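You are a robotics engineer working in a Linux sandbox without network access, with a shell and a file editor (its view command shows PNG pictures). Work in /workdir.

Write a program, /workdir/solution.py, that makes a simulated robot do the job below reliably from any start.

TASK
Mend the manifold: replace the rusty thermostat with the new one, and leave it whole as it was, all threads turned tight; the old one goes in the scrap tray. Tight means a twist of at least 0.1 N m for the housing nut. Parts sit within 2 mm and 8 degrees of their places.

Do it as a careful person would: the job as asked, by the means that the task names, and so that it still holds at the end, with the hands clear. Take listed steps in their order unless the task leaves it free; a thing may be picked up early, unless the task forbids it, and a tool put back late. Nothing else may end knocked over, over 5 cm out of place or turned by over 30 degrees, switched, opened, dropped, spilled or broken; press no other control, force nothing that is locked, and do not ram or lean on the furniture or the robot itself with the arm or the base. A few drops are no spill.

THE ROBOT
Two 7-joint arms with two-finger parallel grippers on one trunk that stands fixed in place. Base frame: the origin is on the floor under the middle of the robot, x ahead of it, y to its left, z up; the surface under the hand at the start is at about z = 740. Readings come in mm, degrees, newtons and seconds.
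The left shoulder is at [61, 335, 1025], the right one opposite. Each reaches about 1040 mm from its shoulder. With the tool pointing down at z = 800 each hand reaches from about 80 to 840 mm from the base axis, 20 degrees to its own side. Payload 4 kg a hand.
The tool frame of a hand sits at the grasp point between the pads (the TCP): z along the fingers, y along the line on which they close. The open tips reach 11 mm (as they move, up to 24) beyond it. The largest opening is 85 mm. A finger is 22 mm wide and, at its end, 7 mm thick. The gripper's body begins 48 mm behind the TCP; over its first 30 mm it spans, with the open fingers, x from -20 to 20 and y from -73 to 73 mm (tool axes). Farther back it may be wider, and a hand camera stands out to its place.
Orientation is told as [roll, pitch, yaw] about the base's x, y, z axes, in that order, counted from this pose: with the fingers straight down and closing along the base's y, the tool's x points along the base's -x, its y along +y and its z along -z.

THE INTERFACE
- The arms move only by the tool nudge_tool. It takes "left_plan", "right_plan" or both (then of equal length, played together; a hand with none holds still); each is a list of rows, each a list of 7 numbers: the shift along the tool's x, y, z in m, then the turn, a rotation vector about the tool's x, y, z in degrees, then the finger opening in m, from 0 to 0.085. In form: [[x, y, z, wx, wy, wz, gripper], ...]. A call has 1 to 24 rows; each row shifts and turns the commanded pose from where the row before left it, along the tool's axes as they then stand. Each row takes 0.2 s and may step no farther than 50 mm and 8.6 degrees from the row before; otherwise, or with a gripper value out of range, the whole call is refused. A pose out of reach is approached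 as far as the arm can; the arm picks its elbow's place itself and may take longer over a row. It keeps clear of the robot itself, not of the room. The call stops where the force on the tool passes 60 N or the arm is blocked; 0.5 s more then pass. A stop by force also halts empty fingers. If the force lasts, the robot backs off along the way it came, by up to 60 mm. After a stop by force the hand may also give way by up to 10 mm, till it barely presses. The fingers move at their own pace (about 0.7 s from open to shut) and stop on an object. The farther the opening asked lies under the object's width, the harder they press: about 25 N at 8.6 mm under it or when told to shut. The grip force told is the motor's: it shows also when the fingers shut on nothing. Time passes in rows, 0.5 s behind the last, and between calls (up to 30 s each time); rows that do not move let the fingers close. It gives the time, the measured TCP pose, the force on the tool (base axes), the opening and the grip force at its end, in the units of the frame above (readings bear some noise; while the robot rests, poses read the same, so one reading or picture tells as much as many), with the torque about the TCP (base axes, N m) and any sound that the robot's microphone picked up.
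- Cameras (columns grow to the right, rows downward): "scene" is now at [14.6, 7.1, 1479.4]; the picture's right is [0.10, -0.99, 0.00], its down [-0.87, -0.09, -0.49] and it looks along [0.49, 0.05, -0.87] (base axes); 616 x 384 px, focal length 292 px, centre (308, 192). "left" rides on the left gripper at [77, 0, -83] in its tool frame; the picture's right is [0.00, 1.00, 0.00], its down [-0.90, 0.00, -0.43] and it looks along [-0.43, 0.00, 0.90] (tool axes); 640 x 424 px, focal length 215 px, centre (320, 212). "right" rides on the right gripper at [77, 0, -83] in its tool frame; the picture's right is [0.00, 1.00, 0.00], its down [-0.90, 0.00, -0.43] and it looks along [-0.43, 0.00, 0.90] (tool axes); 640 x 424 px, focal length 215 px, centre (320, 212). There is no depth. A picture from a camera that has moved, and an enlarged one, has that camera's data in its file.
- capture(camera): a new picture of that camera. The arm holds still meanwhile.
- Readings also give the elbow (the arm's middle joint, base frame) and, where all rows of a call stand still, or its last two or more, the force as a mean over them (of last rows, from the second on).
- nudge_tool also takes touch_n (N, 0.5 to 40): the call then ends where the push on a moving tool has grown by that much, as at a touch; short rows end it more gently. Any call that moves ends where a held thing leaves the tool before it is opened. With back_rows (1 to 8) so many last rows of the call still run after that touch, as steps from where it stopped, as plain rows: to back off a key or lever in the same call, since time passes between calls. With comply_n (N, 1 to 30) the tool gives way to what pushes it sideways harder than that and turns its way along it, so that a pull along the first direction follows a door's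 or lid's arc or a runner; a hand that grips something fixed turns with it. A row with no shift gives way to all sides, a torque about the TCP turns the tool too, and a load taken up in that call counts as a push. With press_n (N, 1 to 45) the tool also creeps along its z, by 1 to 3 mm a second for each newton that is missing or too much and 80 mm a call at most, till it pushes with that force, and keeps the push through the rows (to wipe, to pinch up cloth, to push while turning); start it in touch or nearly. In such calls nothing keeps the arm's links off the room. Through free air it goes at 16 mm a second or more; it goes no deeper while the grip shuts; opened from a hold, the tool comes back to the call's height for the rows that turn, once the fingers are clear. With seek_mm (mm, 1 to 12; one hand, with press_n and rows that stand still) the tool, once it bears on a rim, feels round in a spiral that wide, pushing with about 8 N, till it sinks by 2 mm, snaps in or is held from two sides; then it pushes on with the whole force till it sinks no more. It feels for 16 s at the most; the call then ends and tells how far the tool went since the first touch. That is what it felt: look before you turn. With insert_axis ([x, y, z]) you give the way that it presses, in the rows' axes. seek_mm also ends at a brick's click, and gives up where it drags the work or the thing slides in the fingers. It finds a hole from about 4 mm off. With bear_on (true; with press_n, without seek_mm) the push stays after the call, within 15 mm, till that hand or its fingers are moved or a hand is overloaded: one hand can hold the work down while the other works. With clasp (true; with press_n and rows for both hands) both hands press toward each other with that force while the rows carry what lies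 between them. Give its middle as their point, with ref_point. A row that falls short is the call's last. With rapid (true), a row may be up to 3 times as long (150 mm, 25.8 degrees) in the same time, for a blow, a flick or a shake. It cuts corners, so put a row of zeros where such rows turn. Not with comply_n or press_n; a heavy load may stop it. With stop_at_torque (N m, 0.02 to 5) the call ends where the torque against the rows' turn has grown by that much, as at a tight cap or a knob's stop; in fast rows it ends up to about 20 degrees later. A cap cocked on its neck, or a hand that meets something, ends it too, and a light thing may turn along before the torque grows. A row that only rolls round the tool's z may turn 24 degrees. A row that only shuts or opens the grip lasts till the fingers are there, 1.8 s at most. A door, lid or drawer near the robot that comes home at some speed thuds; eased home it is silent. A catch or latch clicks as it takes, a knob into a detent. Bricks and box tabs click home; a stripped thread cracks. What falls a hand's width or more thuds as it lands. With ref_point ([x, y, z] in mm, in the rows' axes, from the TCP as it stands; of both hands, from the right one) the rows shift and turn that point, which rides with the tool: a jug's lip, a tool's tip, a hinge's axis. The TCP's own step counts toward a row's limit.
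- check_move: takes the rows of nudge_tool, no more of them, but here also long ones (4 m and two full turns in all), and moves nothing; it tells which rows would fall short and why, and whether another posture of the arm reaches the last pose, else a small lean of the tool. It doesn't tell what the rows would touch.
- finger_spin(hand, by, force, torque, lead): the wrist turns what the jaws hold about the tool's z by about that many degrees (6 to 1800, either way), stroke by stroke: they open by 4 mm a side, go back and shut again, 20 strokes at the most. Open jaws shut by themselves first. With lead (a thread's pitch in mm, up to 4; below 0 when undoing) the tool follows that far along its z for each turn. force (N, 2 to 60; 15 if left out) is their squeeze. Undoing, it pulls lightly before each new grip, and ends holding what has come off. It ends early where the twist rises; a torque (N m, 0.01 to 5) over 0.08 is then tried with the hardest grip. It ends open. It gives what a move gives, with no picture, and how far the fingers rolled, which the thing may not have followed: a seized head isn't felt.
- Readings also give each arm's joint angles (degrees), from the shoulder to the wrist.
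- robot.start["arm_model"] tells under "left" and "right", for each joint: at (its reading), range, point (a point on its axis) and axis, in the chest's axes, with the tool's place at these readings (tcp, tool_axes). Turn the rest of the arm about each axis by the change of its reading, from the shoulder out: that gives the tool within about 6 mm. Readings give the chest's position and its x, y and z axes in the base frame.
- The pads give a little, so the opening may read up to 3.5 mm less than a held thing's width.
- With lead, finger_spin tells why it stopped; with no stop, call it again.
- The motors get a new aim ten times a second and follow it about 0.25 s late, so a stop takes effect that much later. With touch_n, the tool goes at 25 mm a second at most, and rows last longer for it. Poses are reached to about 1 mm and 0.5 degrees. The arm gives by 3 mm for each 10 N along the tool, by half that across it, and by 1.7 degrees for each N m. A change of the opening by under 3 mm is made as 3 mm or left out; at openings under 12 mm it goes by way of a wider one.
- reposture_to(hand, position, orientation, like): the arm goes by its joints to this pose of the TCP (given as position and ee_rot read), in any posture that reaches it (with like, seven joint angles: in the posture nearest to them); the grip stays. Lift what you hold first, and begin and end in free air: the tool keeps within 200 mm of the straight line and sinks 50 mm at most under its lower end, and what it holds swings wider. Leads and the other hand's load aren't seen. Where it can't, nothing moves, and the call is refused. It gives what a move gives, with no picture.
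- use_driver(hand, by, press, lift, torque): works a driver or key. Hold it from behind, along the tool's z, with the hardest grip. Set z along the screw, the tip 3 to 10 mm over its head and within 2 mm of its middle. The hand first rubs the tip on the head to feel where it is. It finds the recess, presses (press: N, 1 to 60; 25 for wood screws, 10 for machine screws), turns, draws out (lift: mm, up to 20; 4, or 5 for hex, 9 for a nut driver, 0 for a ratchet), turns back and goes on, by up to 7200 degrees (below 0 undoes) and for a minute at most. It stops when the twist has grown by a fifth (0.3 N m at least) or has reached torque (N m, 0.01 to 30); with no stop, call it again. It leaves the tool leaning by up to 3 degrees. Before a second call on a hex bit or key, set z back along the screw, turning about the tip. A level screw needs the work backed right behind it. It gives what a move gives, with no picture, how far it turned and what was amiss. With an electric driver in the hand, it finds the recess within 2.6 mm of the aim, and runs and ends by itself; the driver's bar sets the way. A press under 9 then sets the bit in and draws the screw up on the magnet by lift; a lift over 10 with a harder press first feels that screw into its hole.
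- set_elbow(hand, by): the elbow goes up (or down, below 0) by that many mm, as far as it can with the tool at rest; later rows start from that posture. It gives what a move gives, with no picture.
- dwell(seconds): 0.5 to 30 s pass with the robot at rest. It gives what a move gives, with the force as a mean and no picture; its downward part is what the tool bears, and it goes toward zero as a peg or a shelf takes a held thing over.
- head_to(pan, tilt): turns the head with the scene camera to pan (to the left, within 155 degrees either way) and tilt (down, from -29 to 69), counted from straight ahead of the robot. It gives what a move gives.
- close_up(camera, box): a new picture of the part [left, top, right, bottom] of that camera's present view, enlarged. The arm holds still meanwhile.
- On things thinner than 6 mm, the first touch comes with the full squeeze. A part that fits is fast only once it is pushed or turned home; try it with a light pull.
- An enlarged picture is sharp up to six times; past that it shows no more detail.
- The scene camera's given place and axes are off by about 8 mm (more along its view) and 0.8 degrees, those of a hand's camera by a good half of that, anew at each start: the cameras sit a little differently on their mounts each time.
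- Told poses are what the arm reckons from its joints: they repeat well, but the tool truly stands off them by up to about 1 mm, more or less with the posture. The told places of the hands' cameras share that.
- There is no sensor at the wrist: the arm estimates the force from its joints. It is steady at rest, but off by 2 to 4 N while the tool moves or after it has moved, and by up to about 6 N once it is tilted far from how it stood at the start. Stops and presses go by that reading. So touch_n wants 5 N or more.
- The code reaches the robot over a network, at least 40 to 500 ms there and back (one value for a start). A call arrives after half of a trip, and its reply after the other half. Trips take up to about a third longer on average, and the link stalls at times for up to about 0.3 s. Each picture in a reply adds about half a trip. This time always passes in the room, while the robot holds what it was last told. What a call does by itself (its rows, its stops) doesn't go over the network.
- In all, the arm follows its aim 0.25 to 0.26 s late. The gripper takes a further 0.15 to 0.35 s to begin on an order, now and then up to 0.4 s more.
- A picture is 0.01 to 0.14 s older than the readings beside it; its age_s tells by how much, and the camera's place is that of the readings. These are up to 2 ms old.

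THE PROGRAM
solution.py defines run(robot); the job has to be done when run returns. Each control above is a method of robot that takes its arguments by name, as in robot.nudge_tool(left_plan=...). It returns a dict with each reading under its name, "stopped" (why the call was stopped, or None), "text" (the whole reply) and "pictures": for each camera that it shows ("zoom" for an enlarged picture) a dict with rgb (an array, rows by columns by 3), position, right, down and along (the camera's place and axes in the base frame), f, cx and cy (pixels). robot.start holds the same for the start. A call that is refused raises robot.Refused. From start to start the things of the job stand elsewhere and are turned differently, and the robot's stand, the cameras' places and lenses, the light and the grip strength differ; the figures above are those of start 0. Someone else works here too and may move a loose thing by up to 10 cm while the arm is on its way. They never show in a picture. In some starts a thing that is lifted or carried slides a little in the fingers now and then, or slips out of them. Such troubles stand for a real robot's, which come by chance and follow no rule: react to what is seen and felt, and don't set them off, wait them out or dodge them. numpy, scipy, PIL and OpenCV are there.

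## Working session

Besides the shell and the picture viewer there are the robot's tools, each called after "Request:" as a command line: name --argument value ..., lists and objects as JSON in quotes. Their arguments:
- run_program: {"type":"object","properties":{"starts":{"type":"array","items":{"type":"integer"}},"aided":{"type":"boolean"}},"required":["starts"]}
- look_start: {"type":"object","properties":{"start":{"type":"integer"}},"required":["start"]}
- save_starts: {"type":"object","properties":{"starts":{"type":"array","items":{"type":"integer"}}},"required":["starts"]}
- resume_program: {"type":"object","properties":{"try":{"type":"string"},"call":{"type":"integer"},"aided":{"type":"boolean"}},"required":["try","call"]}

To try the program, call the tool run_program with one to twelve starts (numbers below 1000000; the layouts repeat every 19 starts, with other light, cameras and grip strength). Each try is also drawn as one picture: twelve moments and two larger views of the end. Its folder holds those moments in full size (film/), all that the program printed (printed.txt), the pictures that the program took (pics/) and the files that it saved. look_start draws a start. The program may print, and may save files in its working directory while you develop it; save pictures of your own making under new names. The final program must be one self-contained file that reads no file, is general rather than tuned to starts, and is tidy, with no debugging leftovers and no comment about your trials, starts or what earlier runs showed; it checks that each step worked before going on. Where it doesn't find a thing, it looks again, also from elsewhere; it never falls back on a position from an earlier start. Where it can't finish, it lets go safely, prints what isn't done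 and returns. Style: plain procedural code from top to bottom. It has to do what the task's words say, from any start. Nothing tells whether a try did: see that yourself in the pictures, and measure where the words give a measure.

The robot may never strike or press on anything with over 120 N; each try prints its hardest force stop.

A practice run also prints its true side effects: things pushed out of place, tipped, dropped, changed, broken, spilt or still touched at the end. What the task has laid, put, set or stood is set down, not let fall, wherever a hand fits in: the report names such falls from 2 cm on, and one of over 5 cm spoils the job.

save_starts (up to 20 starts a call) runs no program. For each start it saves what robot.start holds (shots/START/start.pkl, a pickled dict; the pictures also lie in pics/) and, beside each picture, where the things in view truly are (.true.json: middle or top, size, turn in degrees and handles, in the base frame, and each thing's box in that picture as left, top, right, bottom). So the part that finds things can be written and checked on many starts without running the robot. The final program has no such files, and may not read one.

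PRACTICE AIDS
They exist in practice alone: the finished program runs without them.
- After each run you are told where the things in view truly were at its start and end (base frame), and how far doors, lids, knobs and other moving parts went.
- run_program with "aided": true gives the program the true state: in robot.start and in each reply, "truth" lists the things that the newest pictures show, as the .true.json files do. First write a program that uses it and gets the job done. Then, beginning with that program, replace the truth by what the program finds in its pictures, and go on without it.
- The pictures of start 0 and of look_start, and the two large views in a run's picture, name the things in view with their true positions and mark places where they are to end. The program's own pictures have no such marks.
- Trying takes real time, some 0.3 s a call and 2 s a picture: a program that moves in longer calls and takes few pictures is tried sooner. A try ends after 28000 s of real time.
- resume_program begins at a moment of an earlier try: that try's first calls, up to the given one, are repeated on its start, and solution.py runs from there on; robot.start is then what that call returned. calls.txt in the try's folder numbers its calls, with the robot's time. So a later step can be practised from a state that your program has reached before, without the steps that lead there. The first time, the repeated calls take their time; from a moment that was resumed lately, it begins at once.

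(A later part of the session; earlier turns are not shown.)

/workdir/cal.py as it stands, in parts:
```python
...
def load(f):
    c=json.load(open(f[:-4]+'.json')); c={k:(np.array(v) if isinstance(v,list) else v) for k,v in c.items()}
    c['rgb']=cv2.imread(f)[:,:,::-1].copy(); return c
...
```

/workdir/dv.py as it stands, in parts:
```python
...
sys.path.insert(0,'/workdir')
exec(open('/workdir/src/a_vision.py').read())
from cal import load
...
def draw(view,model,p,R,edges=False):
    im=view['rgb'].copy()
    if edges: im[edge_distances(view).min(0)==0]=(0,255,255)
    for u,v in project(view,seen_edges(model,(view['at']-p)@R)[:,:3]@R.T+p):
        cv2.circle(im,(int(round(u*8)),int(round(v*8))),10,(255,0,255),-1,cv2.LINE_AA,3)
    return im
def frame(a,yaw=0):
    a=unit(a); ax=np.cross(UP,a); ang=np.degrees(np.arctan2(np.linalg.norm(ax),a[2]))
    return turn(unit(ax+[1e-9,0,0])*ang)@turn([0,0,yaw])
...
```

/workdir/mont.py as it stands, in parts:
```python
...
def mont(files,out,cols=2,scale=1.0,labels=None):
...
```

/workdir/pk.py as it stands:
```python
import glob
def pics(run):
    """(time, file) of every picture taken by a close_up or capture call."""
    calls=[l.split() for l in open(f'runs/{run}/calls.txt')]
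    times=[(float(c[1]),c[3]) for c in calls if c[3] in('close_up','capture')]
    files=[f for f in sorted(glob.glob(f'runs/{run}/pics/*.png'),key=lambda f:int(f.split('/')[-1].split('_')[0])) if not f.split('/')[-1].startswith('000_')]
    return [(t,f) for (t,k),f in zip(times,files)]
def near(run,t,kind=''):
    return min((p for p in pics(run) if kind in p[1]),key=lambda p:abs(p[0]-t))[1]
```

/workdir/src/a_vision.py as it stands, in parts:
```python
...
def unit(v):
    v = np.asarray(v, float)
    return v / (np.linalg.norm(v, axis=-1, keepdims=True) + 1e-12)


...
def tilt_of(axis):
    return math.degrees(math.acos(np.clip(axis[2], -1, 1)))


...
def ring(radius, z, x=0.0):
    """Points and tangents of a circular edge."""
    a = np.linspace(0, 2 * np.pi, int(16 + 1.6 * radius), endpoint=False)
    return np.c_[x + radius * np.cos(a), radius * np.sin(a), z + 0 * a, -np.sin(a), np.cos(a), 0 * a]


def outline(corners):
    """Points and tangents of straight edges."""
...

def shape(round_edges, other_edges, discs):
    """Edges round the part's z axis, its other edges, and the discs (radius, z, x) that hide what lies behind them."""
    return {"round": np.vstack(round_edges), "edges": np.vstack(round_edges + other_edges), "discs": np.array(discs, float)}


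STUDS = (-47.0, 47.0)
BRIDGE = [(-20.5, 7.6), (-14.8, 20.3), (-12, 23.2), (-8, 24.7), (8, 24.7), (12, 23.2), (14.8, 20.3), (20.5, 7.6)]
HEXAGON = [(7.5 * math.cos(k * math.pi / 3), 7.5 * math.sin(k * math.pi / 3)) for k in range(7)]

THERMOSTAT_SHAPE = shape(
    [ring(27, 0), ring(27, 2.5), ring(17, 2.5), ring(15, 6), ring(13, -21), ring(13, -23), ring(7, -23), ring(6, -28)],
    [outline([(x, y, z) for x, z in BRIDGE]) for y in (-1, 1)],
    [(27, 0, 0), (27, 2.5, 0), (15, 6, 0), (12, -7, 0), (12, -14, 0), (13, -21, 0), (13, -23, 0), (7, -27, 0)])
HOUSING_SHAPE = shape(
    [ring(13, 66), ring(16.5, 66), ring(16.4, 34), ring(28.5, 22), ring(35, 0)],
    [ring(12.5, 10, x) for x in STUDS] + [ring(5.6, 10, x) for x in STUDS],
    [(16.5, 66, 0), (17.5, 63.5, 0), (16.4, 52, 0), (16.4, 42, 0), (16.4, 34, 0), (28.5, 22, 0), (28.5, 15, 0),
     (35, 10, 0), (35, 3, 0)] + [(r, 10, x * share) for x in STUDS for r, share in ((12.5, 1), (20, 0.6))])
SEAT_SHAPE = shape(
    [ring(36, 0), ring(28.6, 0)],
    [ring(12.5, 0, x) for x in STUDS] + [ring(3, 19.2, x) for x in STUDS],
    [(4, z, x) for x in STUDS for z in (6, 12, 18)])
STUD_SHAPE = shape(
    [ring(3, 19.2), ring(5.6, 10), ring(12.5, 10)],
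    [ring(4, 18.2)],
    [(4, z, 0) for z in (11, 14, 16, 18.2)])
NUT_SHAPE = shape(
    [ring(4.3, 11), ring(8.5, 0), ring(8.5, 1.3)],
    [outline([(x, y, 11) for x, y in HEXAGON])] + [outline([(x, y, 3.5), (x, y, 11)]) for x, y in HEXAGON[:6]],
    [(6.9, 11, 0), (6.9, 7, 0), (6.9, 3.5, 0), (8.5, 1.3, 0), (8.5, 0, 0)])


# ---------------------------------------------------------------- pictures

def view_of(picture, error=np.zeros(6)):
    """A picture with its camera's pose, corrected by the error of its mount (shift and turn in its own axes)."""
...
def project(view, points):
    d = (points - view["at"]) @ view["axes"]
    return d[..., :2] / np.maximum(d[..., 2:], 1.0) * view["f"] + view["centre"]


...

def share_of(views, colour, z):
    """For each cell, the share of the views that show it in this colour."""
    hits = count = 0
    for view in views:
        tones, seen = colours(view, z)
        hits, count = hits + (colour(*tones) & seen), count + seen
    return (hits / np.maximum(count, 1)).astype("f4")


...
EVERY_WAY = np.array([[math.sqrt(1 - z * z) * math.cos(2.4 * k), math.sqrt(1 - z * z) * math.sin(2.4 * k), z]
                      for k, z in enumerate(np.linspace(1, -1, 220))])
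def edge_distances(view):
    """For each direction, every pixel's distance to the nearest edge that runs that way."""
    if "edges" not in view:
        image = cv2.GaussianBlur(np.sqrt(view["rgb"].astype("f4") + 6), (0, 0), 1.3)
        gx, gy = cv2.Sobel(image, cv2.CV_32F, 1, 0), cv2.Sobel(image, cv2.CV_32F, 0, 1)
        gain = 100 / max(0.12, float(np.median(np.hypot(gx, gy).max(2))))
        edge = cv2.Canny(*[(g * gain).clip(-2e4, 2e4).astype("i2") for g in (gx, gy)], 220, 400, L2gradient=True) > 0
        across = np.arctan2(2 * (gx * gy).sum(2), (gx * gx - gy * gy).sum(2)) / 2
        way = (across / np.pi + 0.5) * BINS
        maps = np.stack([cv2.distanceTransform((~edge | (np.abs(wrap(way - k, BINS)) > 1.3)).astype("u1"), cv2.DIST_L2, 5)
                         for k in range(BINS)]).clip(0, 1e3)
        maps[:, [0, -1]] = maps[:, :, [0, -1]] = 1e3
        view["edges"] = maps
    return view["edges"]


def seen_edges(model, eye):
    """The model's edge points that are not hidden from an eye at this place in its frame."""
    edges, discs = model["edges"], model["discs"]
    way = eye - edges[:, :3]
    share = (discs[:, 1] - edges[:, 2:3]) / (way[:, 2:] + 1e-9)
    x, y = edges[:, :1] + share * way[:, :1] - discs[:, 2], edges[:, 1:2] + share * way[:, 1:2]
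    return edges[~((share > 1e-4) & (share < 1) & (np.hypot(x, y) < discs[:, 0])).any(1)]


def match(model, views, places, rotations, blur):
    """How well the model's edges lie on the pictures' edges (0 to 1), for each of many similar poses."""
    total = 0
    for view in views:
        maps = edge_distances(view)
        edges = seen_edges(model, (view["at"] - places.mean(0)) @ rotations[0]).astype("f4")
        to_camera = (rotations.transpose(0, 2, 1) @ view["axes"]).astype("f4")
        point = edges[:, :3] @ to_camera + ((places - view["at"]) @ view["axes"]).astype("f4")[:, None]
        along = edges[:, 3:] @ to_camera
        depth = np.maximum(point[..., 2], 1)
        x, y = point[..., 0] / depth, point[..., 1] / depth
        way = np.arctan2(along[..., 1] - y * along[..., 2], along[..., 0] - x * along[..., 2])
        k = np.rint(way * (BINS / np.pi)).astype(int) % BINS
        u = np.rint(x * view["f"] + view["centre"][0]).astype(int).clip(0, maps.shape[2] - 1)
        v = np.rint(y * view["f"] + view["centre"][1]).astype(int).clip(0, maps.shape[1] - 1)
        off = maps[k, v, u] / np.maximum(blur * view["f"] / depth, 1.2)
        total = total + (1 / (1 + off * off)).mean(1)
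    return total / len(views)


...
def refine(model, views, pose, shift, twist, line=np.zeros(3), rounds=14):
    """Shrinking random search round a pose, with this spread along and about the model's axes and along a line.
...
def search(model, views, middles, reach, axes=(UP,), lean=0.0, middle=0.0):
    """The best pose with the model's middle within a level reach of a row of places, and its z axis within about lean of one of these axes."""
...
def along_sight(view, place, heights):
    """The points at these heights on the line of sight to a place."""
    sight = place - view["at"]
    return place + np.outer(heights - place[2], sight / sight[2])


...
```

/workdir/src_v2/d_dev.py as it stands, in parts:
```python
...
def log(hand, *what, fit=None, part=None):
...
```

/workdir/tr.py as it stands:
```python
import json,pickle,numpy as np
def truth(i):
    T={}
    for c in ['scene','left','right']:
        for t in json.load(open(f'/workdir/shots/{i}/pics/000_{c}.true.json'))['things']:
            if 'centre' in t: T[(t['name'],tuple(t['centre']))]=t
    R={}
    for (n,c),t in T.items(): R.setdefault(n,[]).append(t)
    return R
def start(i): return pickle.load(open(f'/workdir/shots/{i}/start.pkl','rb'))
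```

View /workdir/tmp/m.png

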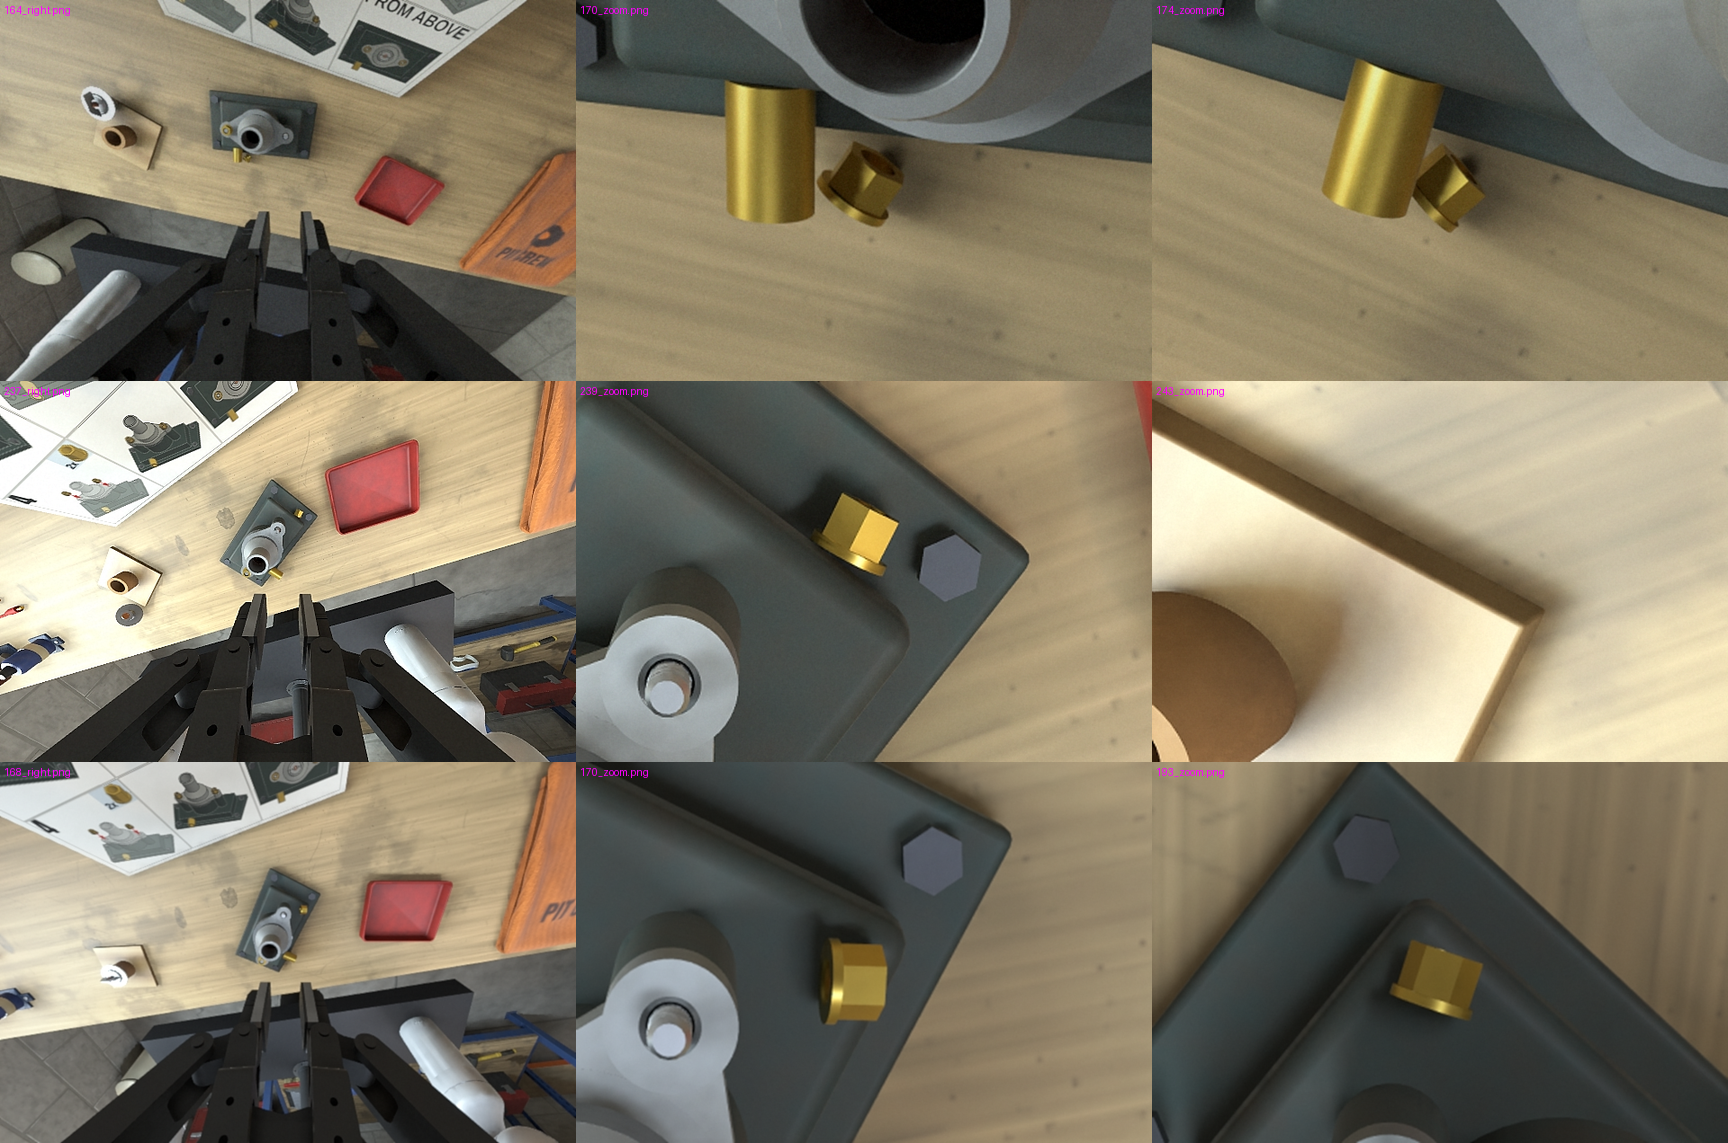

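```bash
cd /workdir && for s in 3 8 16; do echo == $s; grep -B5 -m3 "TROUBLE the right arm" runs/021_start$s/log.txt | cut -c1-520 ; done; echo; grep -A14 "DROP 1" runs/021_start0/log.txt | cut -c1-200
```

```text
== 3
 297.5 r recognise 1 first nut 0.21 score 0.35 at [351.81 -97.5  863.88] tilt 106.1 yaw 111.5 | off [-19.91 -48.67  35.35] tilt 0 dyaw -7 | w 20.3 g 0.0 J [73, 21, 45, 112, -18, 55, 38]
 303.0 r recognise 1 first nut 0.31 score 0.72 at [ 241.38 -354.22  749.87] tilt 102.3 yaw 25.1 | off [-0.9   0.65  0.7 ] tilt 103 dyaw 0 | w 20.3 g 0.2 J [63, 8, 76, 129, -10, 49, -4]
 308.5 r recognise 2 first nut 0.26 score 0.63 at [ 241.46 -354.25  750.09] tilt 102.2 yaw 24.9 | off [-0.81  0.62  0.93] tilt 103 dyaw -0 | w 20.3 g 0.0 J [51, 5, 63, 129, -7, 48, 63]
 308.5 r spot [327.  96.] 43.3 55 125.0  | w 20.3 g 0.0 J [51, 5, 63, 129, -7, 48, 63]
 317.1 r NOTE None None ['row 13 (row 13: joint 4 at its end (1 is at the shoulder); short by 24.0 mm and 0.0 degrees)']  | w 20.3 g 0.0 J [-69, 5, -66, 145, 8, 33, 112]
 317.1 r TROUBLE the right arm did not get there (out of reach)  | w 20.3 g 0.0 J [-69, 5, -66, 145, 8, 33, 112]
 324.5 r recognise 1 first nut 0.31 score 0.73 at [ 240.85 -353.96  749.08] tilt 102.2 yaw 24.5 | off [-1.36  0.94 -0.08] tilt 103 dyaw -0 | w 26.4 g 0.1 J [-123, -45, -73, 126, -44, 75, 39]
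 328.7 r recognise 2 first nut 0.25 score 0.64 at [ 241.83 -354.25  750.54] tilt 102.1 yaw 4.8 | off [-0.46  0.61  1.39] tilt 103 dyaw -20 | w 26.4 g 0.0 J [-121, -20, -95, 126, -25, 55, 79]
 328.7 r spot [327.  96.] 43.3 55 125.0  | w 26.4 g 0.0 J [-121, -20, -95, 126, -25, 55, 79]
 333.6 r NOTE None None ['row 12 (row 12: joint 4 at its end (1 is at the shoulder); short by 20.0 mm and 0.0 degrees)']  | w 26.4 g 0.2 J [-72, 8, -72, 145, 14, 33, 103]
 333.6 r TROUBLE the right arm did not get there (out of reach)  | w 26.4 g 0.2 J [-72, 8, -72, 145, 14, 33, 103]
--
 364.5 r lookout [ 239.54 -349.39  749.39] 0 [array([ 238.88, -349.02,  749.54]), array([ 592.4 , -155.17,  735.04])]  | w 26.4 g 0.1 J [-100, -23, -65, 108, -21, 83, -11]
 368.2 r recognise 1 first nut 0.34 score 0.71 at [ 240.63 -354.05  749.23] tilt 102.4 yaw 4.1 | off [-1.62  0.82  0.05] tilt 103 dyaw -21 | w 26.4 g 0.0 J [-121, -22, -93, 126, -26, 56, 3]
 372.6 r recognise 2 first nut 0.26 score 0.62 at [ 241.44 -354.33  750.4 ] tilt 102.2 yaw 4.8 | off [-0.8   0.56  1.23] tilt 103 dyaw -20 | w 26.4 g 0.0 J [-133, -11, -115, 126, -13, 50, 56]
 372.6 r spot [327.  96.] 43.3 55 125.0  | w 26.4 g 0.0 J [-133, -11, -115, 126, -13, 50, 56]
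 378.0 r NOTE None None ['row 15 (row 15: joint 4 at its end (1 is at the shoulder); short by 20.0 mm and 0.0 degrees)']  | w 26.4 g 0.1 J [-122, -6, -107, 145, -11, 34, 138]
 378.0 r TROUBLE the right arm did not get there (out of reach)  | w 26.4 g 0.1 J [-122, -6, -107, 145, -11, 34, 138]
== 8
 673.8 r lookout (360, -380) 75 []  | w 20.4 g 0.0 J [109, -48, 60, 106, 41, 100, 26]
 675.7 r lookout (500, -380) 0 []  | w 20.4 g 0.3 J [127, -47, 84, 83, 48, 99, 17]
 677.9 r lookout (500, -380) -75 []  | w 20.4 g 0.1 J [131, -28, 117, 83, 25, 84, -36]
 681.2 r lookout (500, -380) 75 []  | w 20.4 g 0.0 J [128, -52, 78, 83, 53, 104, 88]
 684.5 r NOTE None None ['row 11 (row 11: joint 1 at its end (1 is at the shoulder); short by 14.0 mm and 1.0 degrees)']  | w 20.0 g 0.0 J [175, -41, 94, 82, 40, 93, 30]
 684.5 r TROUBLE the right arm did not get there (out of reach)  | w 20.0 g 0.0 J [175, -41, 94, 82, 40, 93, 30]
 685.4 r NOTE None None ['row 1 (row 1: joint 1 at its end (1 is at the shoulder); short by 25.0 mm and 2.0 degrees)']  | w 20.4 g 0.1 J [176, -40, 94, 83, 41, 92, 29]
 685.4 r TROUBLE the right arm did not get there (out of reach)  | w 20.4 g 0.1 J [176, -40, 94, 83, 41, 92, 29]
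 686.2 r NOTE None None ['row 1 (row 1: joint 1 at its end (1 is at the shoulder); short by 25.0 mm and 1.0 degrees)']  | w 20.0 g 0.1 J [175, -41, 94, 84, 41, 92, 28]
 686.2 r TROUBLE the right arm did not get there (out of reach)  | w 20.0 g 0.1 J [175, -41, 94, 84, 41, 92, 28]
== 16
 980.4 r recognise 2 first nut 0.32 score 0.63 at [494.41  13.79 747.58] tilt 92.1 yaw 53.7 | off [-1.07 -0.02 -0.62] tilt 93 dyaw 23 | w 20.5 g 0.1 J [8, 62, -81, 72, 61, 90, 60]
 980.4 r spot [354. 132.] 59.55 55 152.0  | w 20.5 g 0.1 J [8, 62, -81, 72, 61, 90, 60]
 985.0 r last look 1 score 0.86 at [494.77  13.75 747.9 ] tilt 92.4 yaw 56.0 | off [-0.69 -0.04 -0.33] tilt 93 dyaw 25 | w 26.2 g 0.1 J [8, 71, -76, 81, 69, 80, 60]
 990.5 r grasp False [ 0.13 -0.06  0.13]  | w 12.9 g 31.1 J [8, 75, -74, 82, 72, 77, 58]
1001.4 r NOTE None None ['row 12 (row 12: the arm would meet the other arm; short by 17.0 mm and 8.0 degrees)']  | w 12.9 g 32.2 J [74, 66, -18, 70, 61, 88, -145]
1001.4 r TROUBLE the right arm did not get there (out of reach)  | w 12.9 g 32.2 J [74, 66, -18, 70, 61, 88, -145]
1002.5 r NOTE None None ['row 1 (row 1: the arm would meet the other arm; short by 10.0 mm and 0.0 degrees)']  | w 12.9 g 31.9 J [74, 65, -18, 70, 60, 88, -145]
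1002.5 r TROUBLE the right arm did not get there (out of reach)  | w 12.9 g 31.9 J [74, 65, -18, 70, 60, 88, -145]
1003.5 r NOTE None None ['row 1 (row 1: the arm would meet the other arm; short by 12.0 mm and 0.0 degrees)']  | w 12.9 g 31.8 J [74, 65, -18, 70, 60, 88, -145]
1003.5 r TROUBLE the right arm did not get there (out of reach)  | w 12.9 g 31.8 J [74, 65, -18, 70, 60, 88, -145]

 243.2 r DROP 1 0 129.99 915  | w 14.7 g 24.7 J [71, 67, 103, 98, -65, 98, -24]
 248.5 r seat score 0.66 at [441.42 -90.29 812.  ] tilt 0.0 yaw 123.2 | w 19.9 g 0.1 J [87, 63, 104, 104, -61, 96, -4]
 255.8 r nut on stud score 0.91 at [ 467.52 -129.46  827.58] tilt 0.0 yaw 19.8 | off [-0.48 -0.46  1.08] tilt 0 dyaw -0 | w 19.9 g 0.1 J [71, 66, 103, 97, -64, 99, -25]
 276.4 r pull 0.3  | w 12.9 g 24.3 J [69, 55, 78, 102, -57, 74, -2]
 282.2 r pull 0.5  | w 12.9 g 24.9 J [70, 61, 86, 102, -62, 80, 2]
 288.1 r pull 0.3  | w 12.9 g 24.3 J [71, 62, 88, 102, -63, 82, 2]
 294.2 r pull 0.2  | w 12.9 g 24.9 J [71, 63, 89, 102, -64, 83, 3]
 300.2 r pull 0.2  | w 12.9 g 24.8 J [71, 64, 90, 102, -64, 84, 4]
 306.3 r pull 0.4  | w 12.9 g 24.8 J [71, 65, 91, 102, -66, 86, 4]
 312.5 r pull 0.3  | w 12.9 g 24.7 J [71, 67, 93, 103, -67, 88, 5]
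 318.8 r pull 0.3  | w 12.9 g 24.9 J [71, 68, 94, 102, -68, 89, 5]
 325.0 r pull 0.4  | w 12.9 g 25.2 J [71, 69, 96, 102, -69, 91, 6]
 331.1 r pull 4.3  | w 12.9 g 24.6 J [70, 70, 98, 102, -69, 93, 7]
 334.7 r DROP 2 6 227.03 925  | w 12.9 g 25.2 J [70, 66, 103, 96, -64, 99, -26]
 340.5 r seat score 0.71 at [441.54 -90.33 812.  ] tilt 0.0 yaw 123.4 | w 20.3 g 0.1 J [87, 63, 103, 104, -60, 95, -3]
```

```bash
cd /workdir && cat > t41.py <<'E'
from dv import *
from pk import *
import re
fs=[near('021_start1',297.3,'zoom'),near('021_start0',440.2,'zoom'),near('021_start11',330.5,'zoom'),near('021_start0',446,'zoom'),near('021_start3',303,'zoom'),near('021_start16',985,'zoom')]
for s in (8,9,18,3,0,16):
    l=[l for l in open(f'runs/019_start{s}/log.txt') if 'locate first nut' in l][0]
    fs.append(near(f'019_start{s}',float(l.split()[0]),'zoom'))
out=[]
for f in fs:
    im=load(f)['rgb']
    r,g,b=np.log(cv2.GaussianBlur(im,(0,0),1.5)+8.0).transpose(2,0,1)
    m=(g-b>0.7)&(r-g<0.4)
    print(f,'median g-b',np.median(g-b).round(2),'r-g',np.median(r-g).round(2),'in mask',np.percentile((g-b)[m],[10,50,90]) if m.any() else None,np.percentile((r-g)[m],[10,50,90]) if m.any() else None)
    o=im.copy(); c,_=cv2.findContours(m.astype('u1'),cv2.RETR_LIST,cv2.CHAIN_APPROX_NONE); cv2.drawContours(o,c,-1,(255,0,255),1); out.append(o)
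mont(out,'tmp/m.png',3,0.85)
E
python3 t41.py
```

```text
runs/021_start1/pics/170_zoom.png median g-b 0.25 r-g 0.09 in mask [0.72 0.81 1.02] [0.12 0.19 0.3 ]
runs/021_start0/pics/239_zoom.png median g-b 0.08 r-g -0.03 in mask [0.76 0.8  0.84] [0.16 0.18 0.2 ]
runs/021_start11/pics/193_zoom.png median g-b 0.07 r-g -0.04 in mask [0.74 0.78 0.88] [0.17 0.19 0.24]
runs/021_start0/pics/243_zoom.png median g-b 0.16 r-g 0.06 in mask None None
runs/021_start3/pics/183_zoom.png median g-b 0.23 r-g 0.12 in mask [0.73 0.84 1.04] [0.17 0.25 0.35]
runs/021_start16/pics/542_zoom.png median g-b 0.28 r-g 0.15 in mask [0.81 0.88 0.98] [0.19 0.27 0.29]
runs/019_start8/pics/132_zoom.png median g-b 0.27 r-g 0.15 in mask [0.71 0.83 1.  ] [0.13 0.26 0.37]
runs/019_start9/pics/138_zoom.png median g-b 0.23 r-g 0.1 in mask [0.72 0.79 0.92] [0.16 0.21 0.33]
runs/019_start18/pics/137_zoom.png median g-b 0.23 r-g 0.09 in mask [0.71 0.78 0.92] [0.14 0.2  0.32]
runs/019_start3/pics/137_zoom.png median g-b 0.23 r-g 0.13 in mask [0.71 0.79 0.92] [0.15 0.22 0.36]
runs/019_start0/pics/136_zoom.png median g-b 0.24 r-g 0.1 in mask [0.74 0.83 0.92] [0.17 0.23 0.33]
runs/019_start16/pics/138_zoom.png median g-b 0.28 r-g 0.16 in mask [0.73 0.77 0.92] [0.17 0.22 0.31]
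```

View /workdir/tmp/m.png

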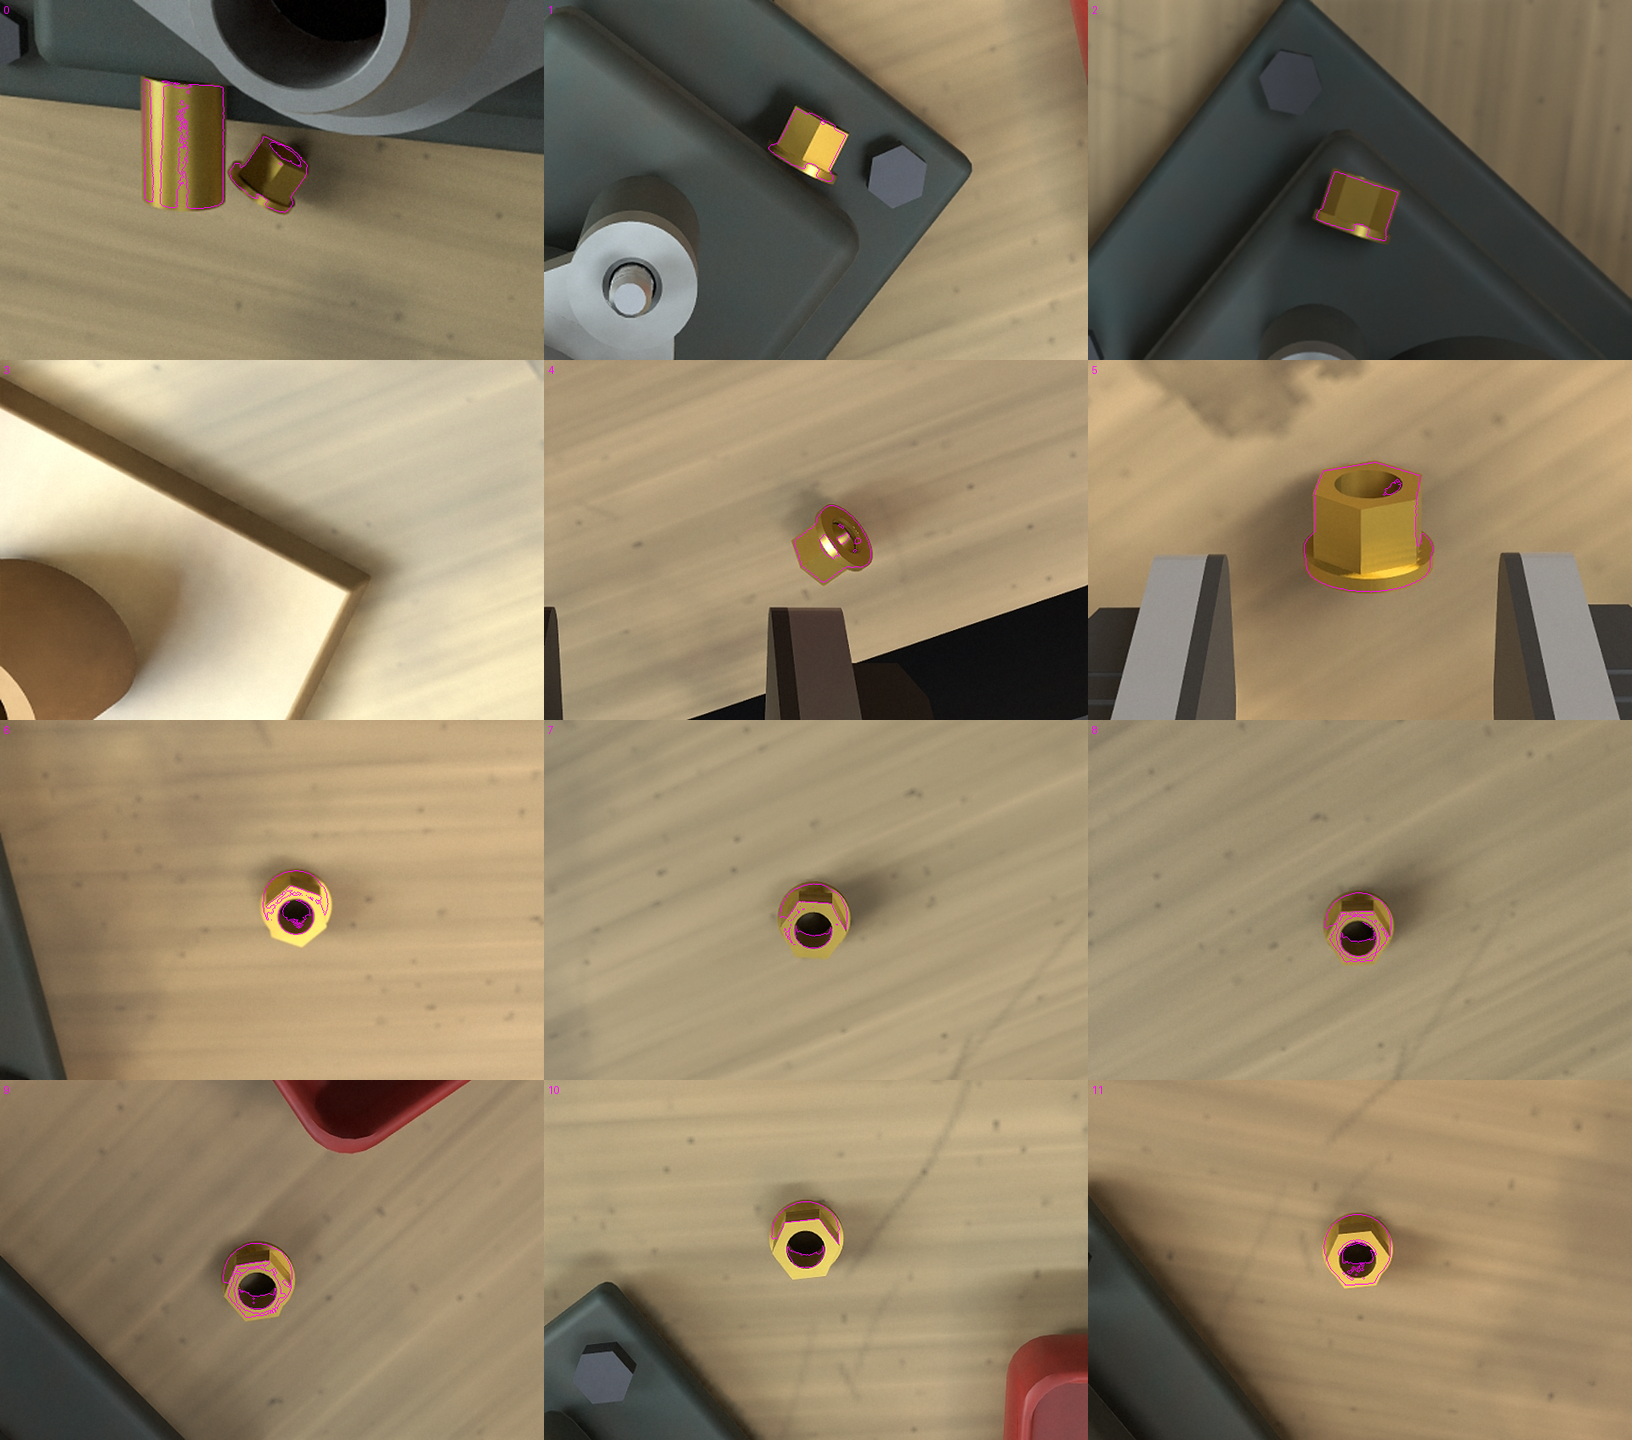

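```bash
cd /workdir && python3 - <<'E'
a=open('src/a_vision.py').read()
old=a[a.index('def shape(round_edges'):a.index('STUDS = (')]
new='''def shape(round_edges, other_edges, solids):
    """Edges round the part's z axis, its other edges, and the cylinders (radius, from z, to z, at x) that hide what lies behind them."""
    return {"round": np.vstack(round_edges), "edges": np.vstack(round_edges + other_edges), "solids": np.array(solids, float)}


'''
a=a.replace(old,new)
old=a[a.index('THERMOSTAT_SHAPE = shape('):a.index('# ---------------------------------------------------------------- pictures')]
new='''THERMOSTAT_SHAPE = shape(
    [ring(27, 0), ring(27, 2.5), ring(17, 2.5), ring(15, 6), ring(13, -21), ring(13, -23), ring(7, -23), ring(6, -28)],
    [outline([(x, y, z) for x, z in BRIDGE]) for y in (-1, 1)],
    [(27, 0, 2.5, 0), (15, 2.5, 6, 0), (12, -14, -7, 0), (13, -23, -21, 0), (7, -27, -23, 0)])
HOUSING_SHAPE = shape(
    [ring(13, 66), ring(16.5, 66), ring(16.4, 34), ring(28.5, 22), ring(35, 0)],
    [ring(12.5, 10, x) for x in STUDS] + [ring(5.6, 10, x) for x in STUDS],
    [(16.4, 34, 66, 0), (17.5, 63, 64, 0), (22, 22, 28, 0), (28.5, 10, 22, 0), (35, 0, 10, 0)]
    + [(r, 0, 10, x * share) for x in STUDS for r, share in ((12.5, 1), (20, 0.6))])
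SEAT_SHAPE = shape(
    [ring(36, 0), ring(28.6, 0)],
    [ring(12.5, 0, x) for x in STUDS] + [ring(3, 19.2, x) for x in STUDS],
    [(4, 0, 18, x) for x in STUDS])
STUD_SHAPE = shape(
    [ring(3, 19.2), ring(5.6, 10), ring(12.5, 10)],
    [ring(4, 18.2)],
    [(4, 10, 18.2, 0)])
NUT_SHAPE = shape(
    [ring(4.3, 11), ring(4.3, 0), ring(8.5, 0), ring(8.5, 1.5)],
    [outline([(x, y, 11) for x, y in HEXAGON])] + [outline([(x, y, 3), (x, y, 11)]) for x, y in HEXAGON[:6]],
    [(6.7, 0, 11, 0), (8.5, 0, 1.5, 0)])


'''
a=a.replace(old,new)
old=a[a.index('def seen_edges'):a.index('def match(')]
new='''def seen_edges(model, eye):
    """The model's edge points that are not hidden from an eye at this place in its frame."""
    radius, bottom, top, middle = model["solids"].T
    x, y, z = model["edges"].T[:3, :, None]
    dx, dy, dz = unit(eye - model["edges"][:, :3]).T[..., None]
    ends = (bottom + 0.05 - z) / (dz + 1e-9), (top - 0.05 - z) / (dz + 1e-9)
    enter, leave = np.maximum(np.minimum(*ends), 0), np.maximum(*ends)
    nearest = np.clip(((middle - x) * dx - y * dy) / (dx * dx + dy * dy + 1e-9), enter, leave)
    return model["edges"][~((enter < leave) & (np.hypot(x - middle + nearest * dx, y + nearest * dy) < radius - 0.05)).any(1)]


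'''
a=a.replace(old,new)
a=a.replace('''        across = np.arctan2(2 *''','''        edge &= view.get("mask", True)
        across = np.arctan2(2 *''')
a=a.replace('''def share_of(views''','''def brass_only(view, but):
    """The view with a mask that hides all but brass things, and hides the convex things with these corners too."""
    r, g, b = np.log(cv2.GaussianBlur(view["rgb"], (0, 0), 1.5) + 8.0).transpose(2, 0, 1)
    mask = cv2.dilate(((g - b > 0.5) & (g - b > 1.8 * (r - g))).astype("u1"), np.ones((9, 9), "u1"))
    for corners in but:
        cv2.fillConvexPoly(mask, cv2.convexHull(project(view, corners).astype("i4")), 0)
    return {key: value for key, value in dict(view, mask=mask > 0).items() if key != "edges"}


def share_of(views''')
open('src/a_vision.py','w').write(a)
E
cat > t42.py <<'E'
from dv import *
from pk import *
import re
def err_of(run):
    l=[l for l in open(f'runs/{run}/log.txt') if ' r calibrated' in l][0]
    return np.array(re.search(r'\[(.*?)\]',l)[1].split(),float)
cases=[('021_start1',297.3,[534,32,748]),('021_start0',440.2,[471,-170,762]),('021_start11',330.5,[464,-72,783]),('021_start11',296.4,[464,-72,783]),('021_start3',303,[240,-350,748]),('021_start16',985,[499,9,747])]
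out=[]
for run,t,p in cases:
    v=brass_only(view_of(load(near(run,t,'zoom')),err_of(run)),[])
    p=np.array(p,float); t0=time.time()
    sc,(q,R)=search(NUT_SHAPE,[v],along_sight(v,p,p[2]+np.linspace(-10,10,5)),6,EVERY_WAY,5,5.5)
    print(run,t,round(sc,2),q+5.5*R[:,2]-p,round(tilt_of(R[:,2])),round(time.time()-t0,1))
    res=[]
    for th in (1.0,1.3,1.6,2.0,2.4):
        m=shape([ring(4.3,11),ring(4.3,0),ring(8.5,0),ring(8.5,th)],[outline([(x,y,11) for x,y in HEXAGON])]+[outline([(x,y,3),(x,y,11)]) for x,y in HEXAGON[:6]],[(6.7,0,11,0),(8.5,0,th,0)])
        res.append(max(refine(m,[v],(q,R),0.5,2,unit(q-v['at'])*3)[0] for _ in range(3)))
    print('   ',np.array(res))
    im=draw(v,NUT_SHAPE,q,R,True); u,w=project(v,q+5.5*R[:,2]).astype(int); n=int(14*v['f']/np.linalg.norm(q-v['at']))
    out.append(cv2.resize(im[max(w-n,0):w+n,max(u-n,0):u+n],(480,480),interpolation=cv2.INTER_CUBIC))
mont(out,'tmp/m.png',3,1)
E
python3 t42.py
```

```text
021_start1 297.3 0.79 [-1.62  1.35 -3.32] 92 0.5
    [0.72 0.75 0.81 0.83 0.76]
021_start0 440.2 0.78 [-1.36  0.09 -6.35] 96 0.5
    [0.74 0.76 0.8  0.84 0.8 ]
021_start11 330.5 0.76 [-1.12 -1.85  1.72] 96 0.5
    [0.76 0.76 0.78 0.83 0.78]
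021_start11 296.4 0.7 [ 0.3  -1.35  5.51] 96 0.5
    [0.69 0.7  0.72 0.76 0.74]
021_start3 303 0.74 [-1.83  0.82 -0.66] 103 0.5
    [0.7  0.72 0.76 0.78 0.75]
021_start16 985 0.46 [ 11.42  -5.46 -16.75] 59 0.5
    [0.49 0.48 0.46 0.47 0.48]
```

View /workdir/tmp/m.png

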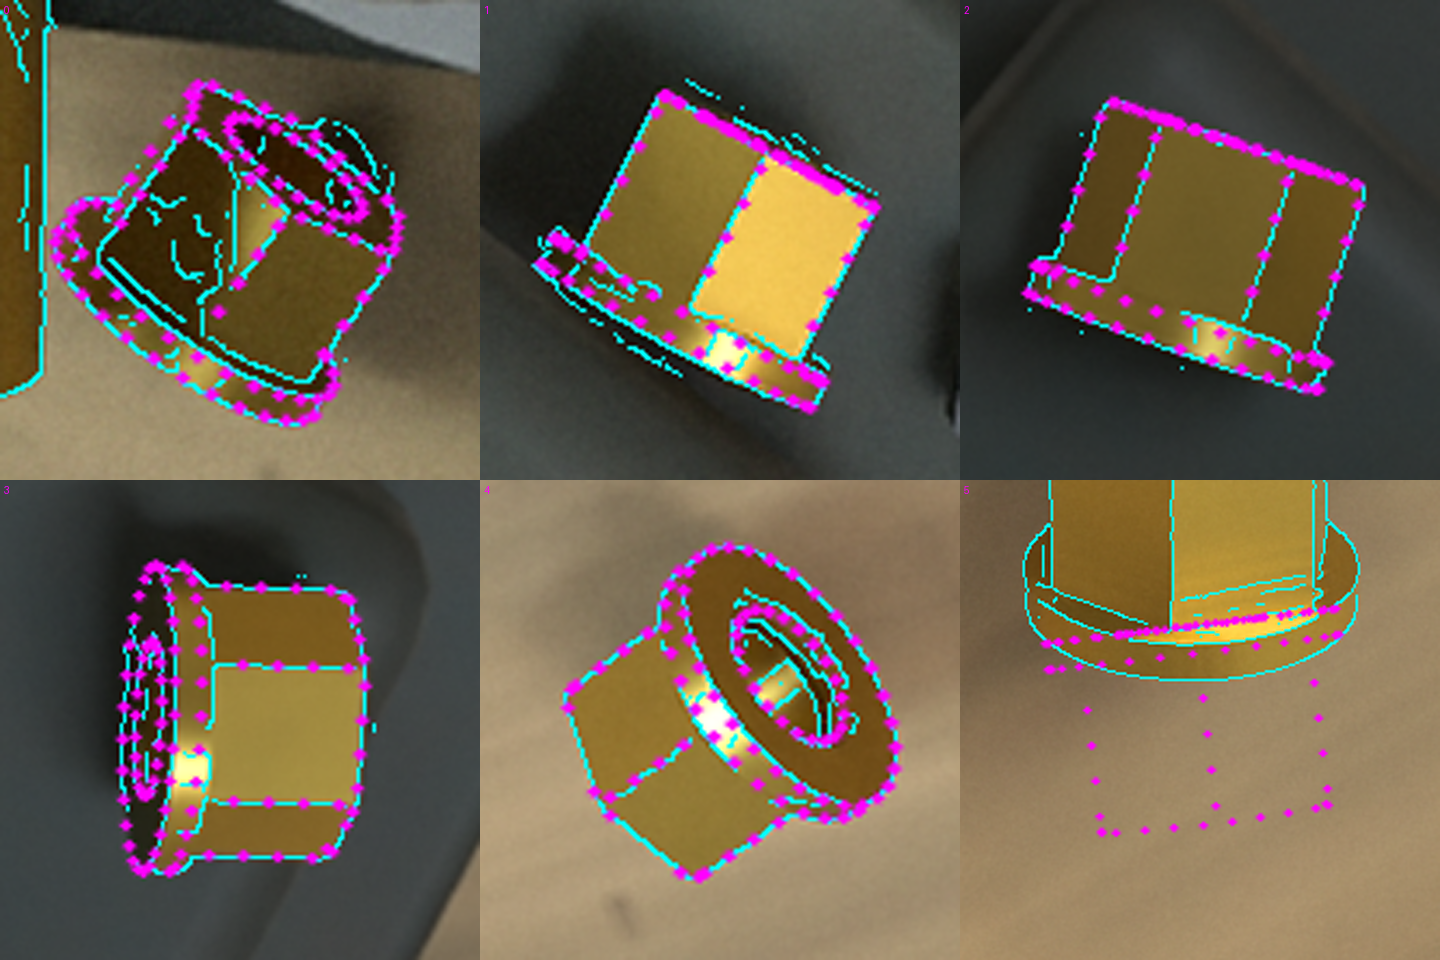

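```bash
cd /workdir && python3 - <<'E'
import glob,re,numpy as np
for f in sorted(glob.glob('runs/01[4-9]_*/printed.txt')+glob.glob('runs/019_*/log.txt')):
    for l in open(f):
        m=re.match(r'\s*([\d.]+) ([lr]) load \[(.*?)\]\s*([-\d.]+)? \[(.*?)\].*?off \[(.*?)\].*\| w ([\d.]+) g ([\d.]+)',l)
        if m:
            d=np.array(m[3].split(),float); off=np.array(m[6].split(),float); rot=np.array(m[5].split(),float)
            if np.linalg.norm(d)>2.3 or abs(rot[:2]).max()>3: print(f[5:17],m[1],d,'rot',rot,'off',off,'w',m[7],'g',m[8])
E
```

```text
016_start0/p 254.1 [-2.04 -0.13  1.8 ] rot [-0.   -0.1  -0.53] off [ 1.22 -0.42 -1.7 ] w 12.9 g 24.5
016_start0/p 536.9 [ 0.42  2.57 -0.7 ] rot [-0.03 -0.27 -0.85] off [0.04 0.37 0.44] w 53.5 g 24.5
016_start9/p 286.1 [-3.08  0.59  2.1 ] rot [0.   0.   1.57] off [ 0.81 -1.23 -2.3 ] w 12.7 g 44.7
016_start9/p 499.5 [-3.27  0.38  3.22] rot [ 0.    0.21 -1.26] off [ 0.2  -1.68 -3.02] w 12.7 g 44.8
016_start9/p 1080.3 [-2.63 -0.08  2.33] rot [ 0.1  -0.1  -0.16] off [ 1.36 -2.35 -4.13] w 12.7 g 44.6
018_start12/ 468.4 [-1.67  0.35  1.42] rot [-3.24 -1.65 -1.44] off [ 1.17 -0.14 -0.44] w 12.9 g 42.7
018_start12/ 673.0 [-2.   -0.32  4.8 ] rot [ 0.2 -0.1  1.2] off [ 0.96 -0.51 -1.72] w 12.9 g 42.9
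018_start12/ 924.8 [-2.51  0.12  2.51] rot [ 4.11 -1.62  1.86] off [-2.03  0.77 -1.43] w 12.9 g 42.5
018_start15/ 252.3 [-1.51  0.01  3.09] rot [-0.    0.2  -1.14] off [-0.67 -2.21 -2.98] w 12.9 g 40.8
018_start2/p 237.6 [-2.75  0.37  0.47] rot [ 3.14 -1.27  2.29] off [-0.37 -1.33 -1.78] w 13.2 g 33.1
018_start2/p 601.2 [-3.12  0.11  2.76] rot [ 3.87 -1.95  1.91] off [ 0.03 -1.99 -3.34] w 12.8 g 33.1
018_start2/p 614.3 [-1.04 -0.17 -0.78] rot [-0.27 -3.15 -1.41] off [ 0.2  -2.21 -2.39] w 12.8 g 32.1
018_start3/p 420.1 [-0.89 -0.    3.4 ] rot [-0.   -0.1  -3.22] off [-0.93 -0.3   0.33] w 32.8 g 27.4
018_start3/p 448.7 [0.08 0.04 5.94] rot [ 0.    0.   -0.16] off [-1.09  0.41  0.79] w 11.9 g 27.7
018_start3/p 565.1 [0.57 0.37 3.36] rot [-0.09  0.2  -1.16] off [ 0.04 -0.49 -1.32] w 12.8 g 27.6
018_start5/p 275.2 [-4.42  1.24  3.05] rot [-2.32 -2.55 -1.37] off [-1.79 -3.23 -4.43] w 12.9 g 44.7
018_start5/p 1001.0 [-2.56  1.13  3.98] rot [ 0.3  -0.1  -0.48] off [-1.16 -2.54 -2.58] w 12.9 g 44.3
018_start5/p 1018.3 [-1.26  0.46 -0.88] rot [-1.53 -3.07  0.31] off [-0.97 -2.27 -1.91] w 12.9 g 44.8
018_start7/p 231.9 [-4.77 -0.12  6.39] rot [ 0.48 -5.01  1.05] off [ 2.88 -3.3  -5.89] w 12.9 g 39.6
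018_start7/p 420.5 [-2.12  0.26  2.19] rot [-0.    0.2   1.12] off [-1.72  0.85 -1.49] w 12.9 g 39.6
018_start7/p 592.5 [-2.17 -1.12  4.31] rot [ 0.   -0.21  1.85] off [ 1.32 -2.27 -3.95] w 12.9 g 39.7
018_start7/p 816.1 [-3.    0.45  3.8 ] rot [0.1  0.2  1.12] off [-2.75  1.2  -3.53] w 12.9 g 39.8
018_start8/p 239.0 [-2.13  0.48  2.75] rot [-0.    0.    0.62] off [ 1.17 -0.51 -1.35] w 12.7 g 37.0
018_start8/p 547.6 [-2.01  1.09  0.83] rot [-2.1  -0.05 -0.71] off [ 0.02 -0.29 -0.55] w 52.8 g 35.2
018_start8/p 707.1 [-2.26  1.08  2.55] rot [ 0.1  -0.1   0.67] off [ 1.19 -0.87 -2.75] w 12.7 g 36.7
018_start8/p 938.2 [-2.54  0.14  1.96] rot [ 0.   -0.1   2.26] off [ 1.58 -1.16 -2.41] w 12.7 g 37.0
018_start9/p 268.6 [-2.51  1.13  2.68] rot [-0.    0.   -1.78] off [ 2.03 -1.88 -3.38] w 12.7 g 44.2
018_start9/p 471.7 [-2.16  0.85  2.79] rot [-0.   -0.   -1.08] off [ 1.9  -1.55 -1.88] w 12.7 g 44.6
018_start9/p 779.4 [-2.95  1.92  2.3 ] rot [ 0.2   0.   -1.53] off [ 0.9  -0.77 -1.48] w 13.1 g 44.7
019_start0/l 594.7 [-0.86 -0.03 -0.73] rot [-6.46  0.07 -2.21] off [0.25 0.68 1.35] w 53.5 g 23.7
019_start1/l 253.8 [-0.67  0.19  2.99] rot [-0.    0.    0.16] off [-0.3  -0.32 -1.25] w 12.9 g 27.1
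019_start11/ 446.7 [0.05 0.41 4.3 ] rot [-0.09  0.    3.47] off [ 0.24 -0.54  0.39] w 32.7 g 26.4
019_start18/ 243.1 [-2.6   0.8   2.49] rot [ 0.   -0.1  -0.99] off [-1.32 -0.26 -1.79] w 12.8 g 24.3
019_start18/ 721.6 [-2.04  0.41  1.4 ] rot [-0.1   0.1  -1.42] off [ 1.67 -0.15 -1.96] w 13.3 g 24.8
019_start18/ 966.5 [-1.76  0.15  2.12] rot [ 0.1 -0.  -1.2] off [ 1.22 -0.52 -2.98] w 12.8 g 24.5
019_start3/l 231.6 [ 0.12 -0.19  2.37] rot [ 0.09  0.1  -2.34] off [-0.15 -0.41 -1.07] w 12.8 g 28.0
019_start3/l 407.8 [-2.93  0.3   0.82] rot [ 0.1  -0.1   1.41] off [-1.85  1.69 -1.63] w 12.8 g 27.7
019_start3/l 511.6 [-1.08 -1.31  2.45] rot [-0.16 -0.18  0.86] off [0.47 0.31 0.35] w 11.9 g 27.9
019_start8/l 411.4 [-2.73  0.63  2.83] rot [ 3.24 -2.26  1.13] off [ 2.29 -2.62 -4.04] w 12.7 g 36.6
019_start8/l 754.3 [-2.24  0.58  1.84] rot [-0.1  -0.1   1.83] off [ 1.49 -0.7  -1.5 ] w 12.7 g 36.6
019_start8/l 1015.1 [-2.72  0.95  3.53] rot [-0.1  -0.1   1.25] off [ 1.69 -1.57 -2.55] w 12.7 g 36.4
019_start8/l 1028.7 [-1.56 -0.63 -1.06] rot [ 1.92 -3.57 -0.39] off [ 0.86 -1.25 -2.  ] w 12.7 g 36.3
019_start9/l 269.7 [-1.66  0.93  2.16] rot [ 0.1   0.1  -1.15] off [ 1.67 -0.58 -1.46] w 12.7 g 45.3
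019_start9/l 654.8 [-1.73  1.17  1.07] rot [-0.62  0.43  0.59] off [-1.02  0.81 -0.65] w 53.6 g 44.8
019_start9/l 796.6 [-2.6   0.58  1.88] rot [-0.1  -0.1  -1.36] off [ 1.31 -0.9  -2.44] w 12.7 g 44.7
019_start9/l 1070.7 [-3.07  0.13  3.15] rot [ 0.1  -0.01 -1.03] off [ 0.91 -0.93 -2.89] w 12.7 g 44.8
```

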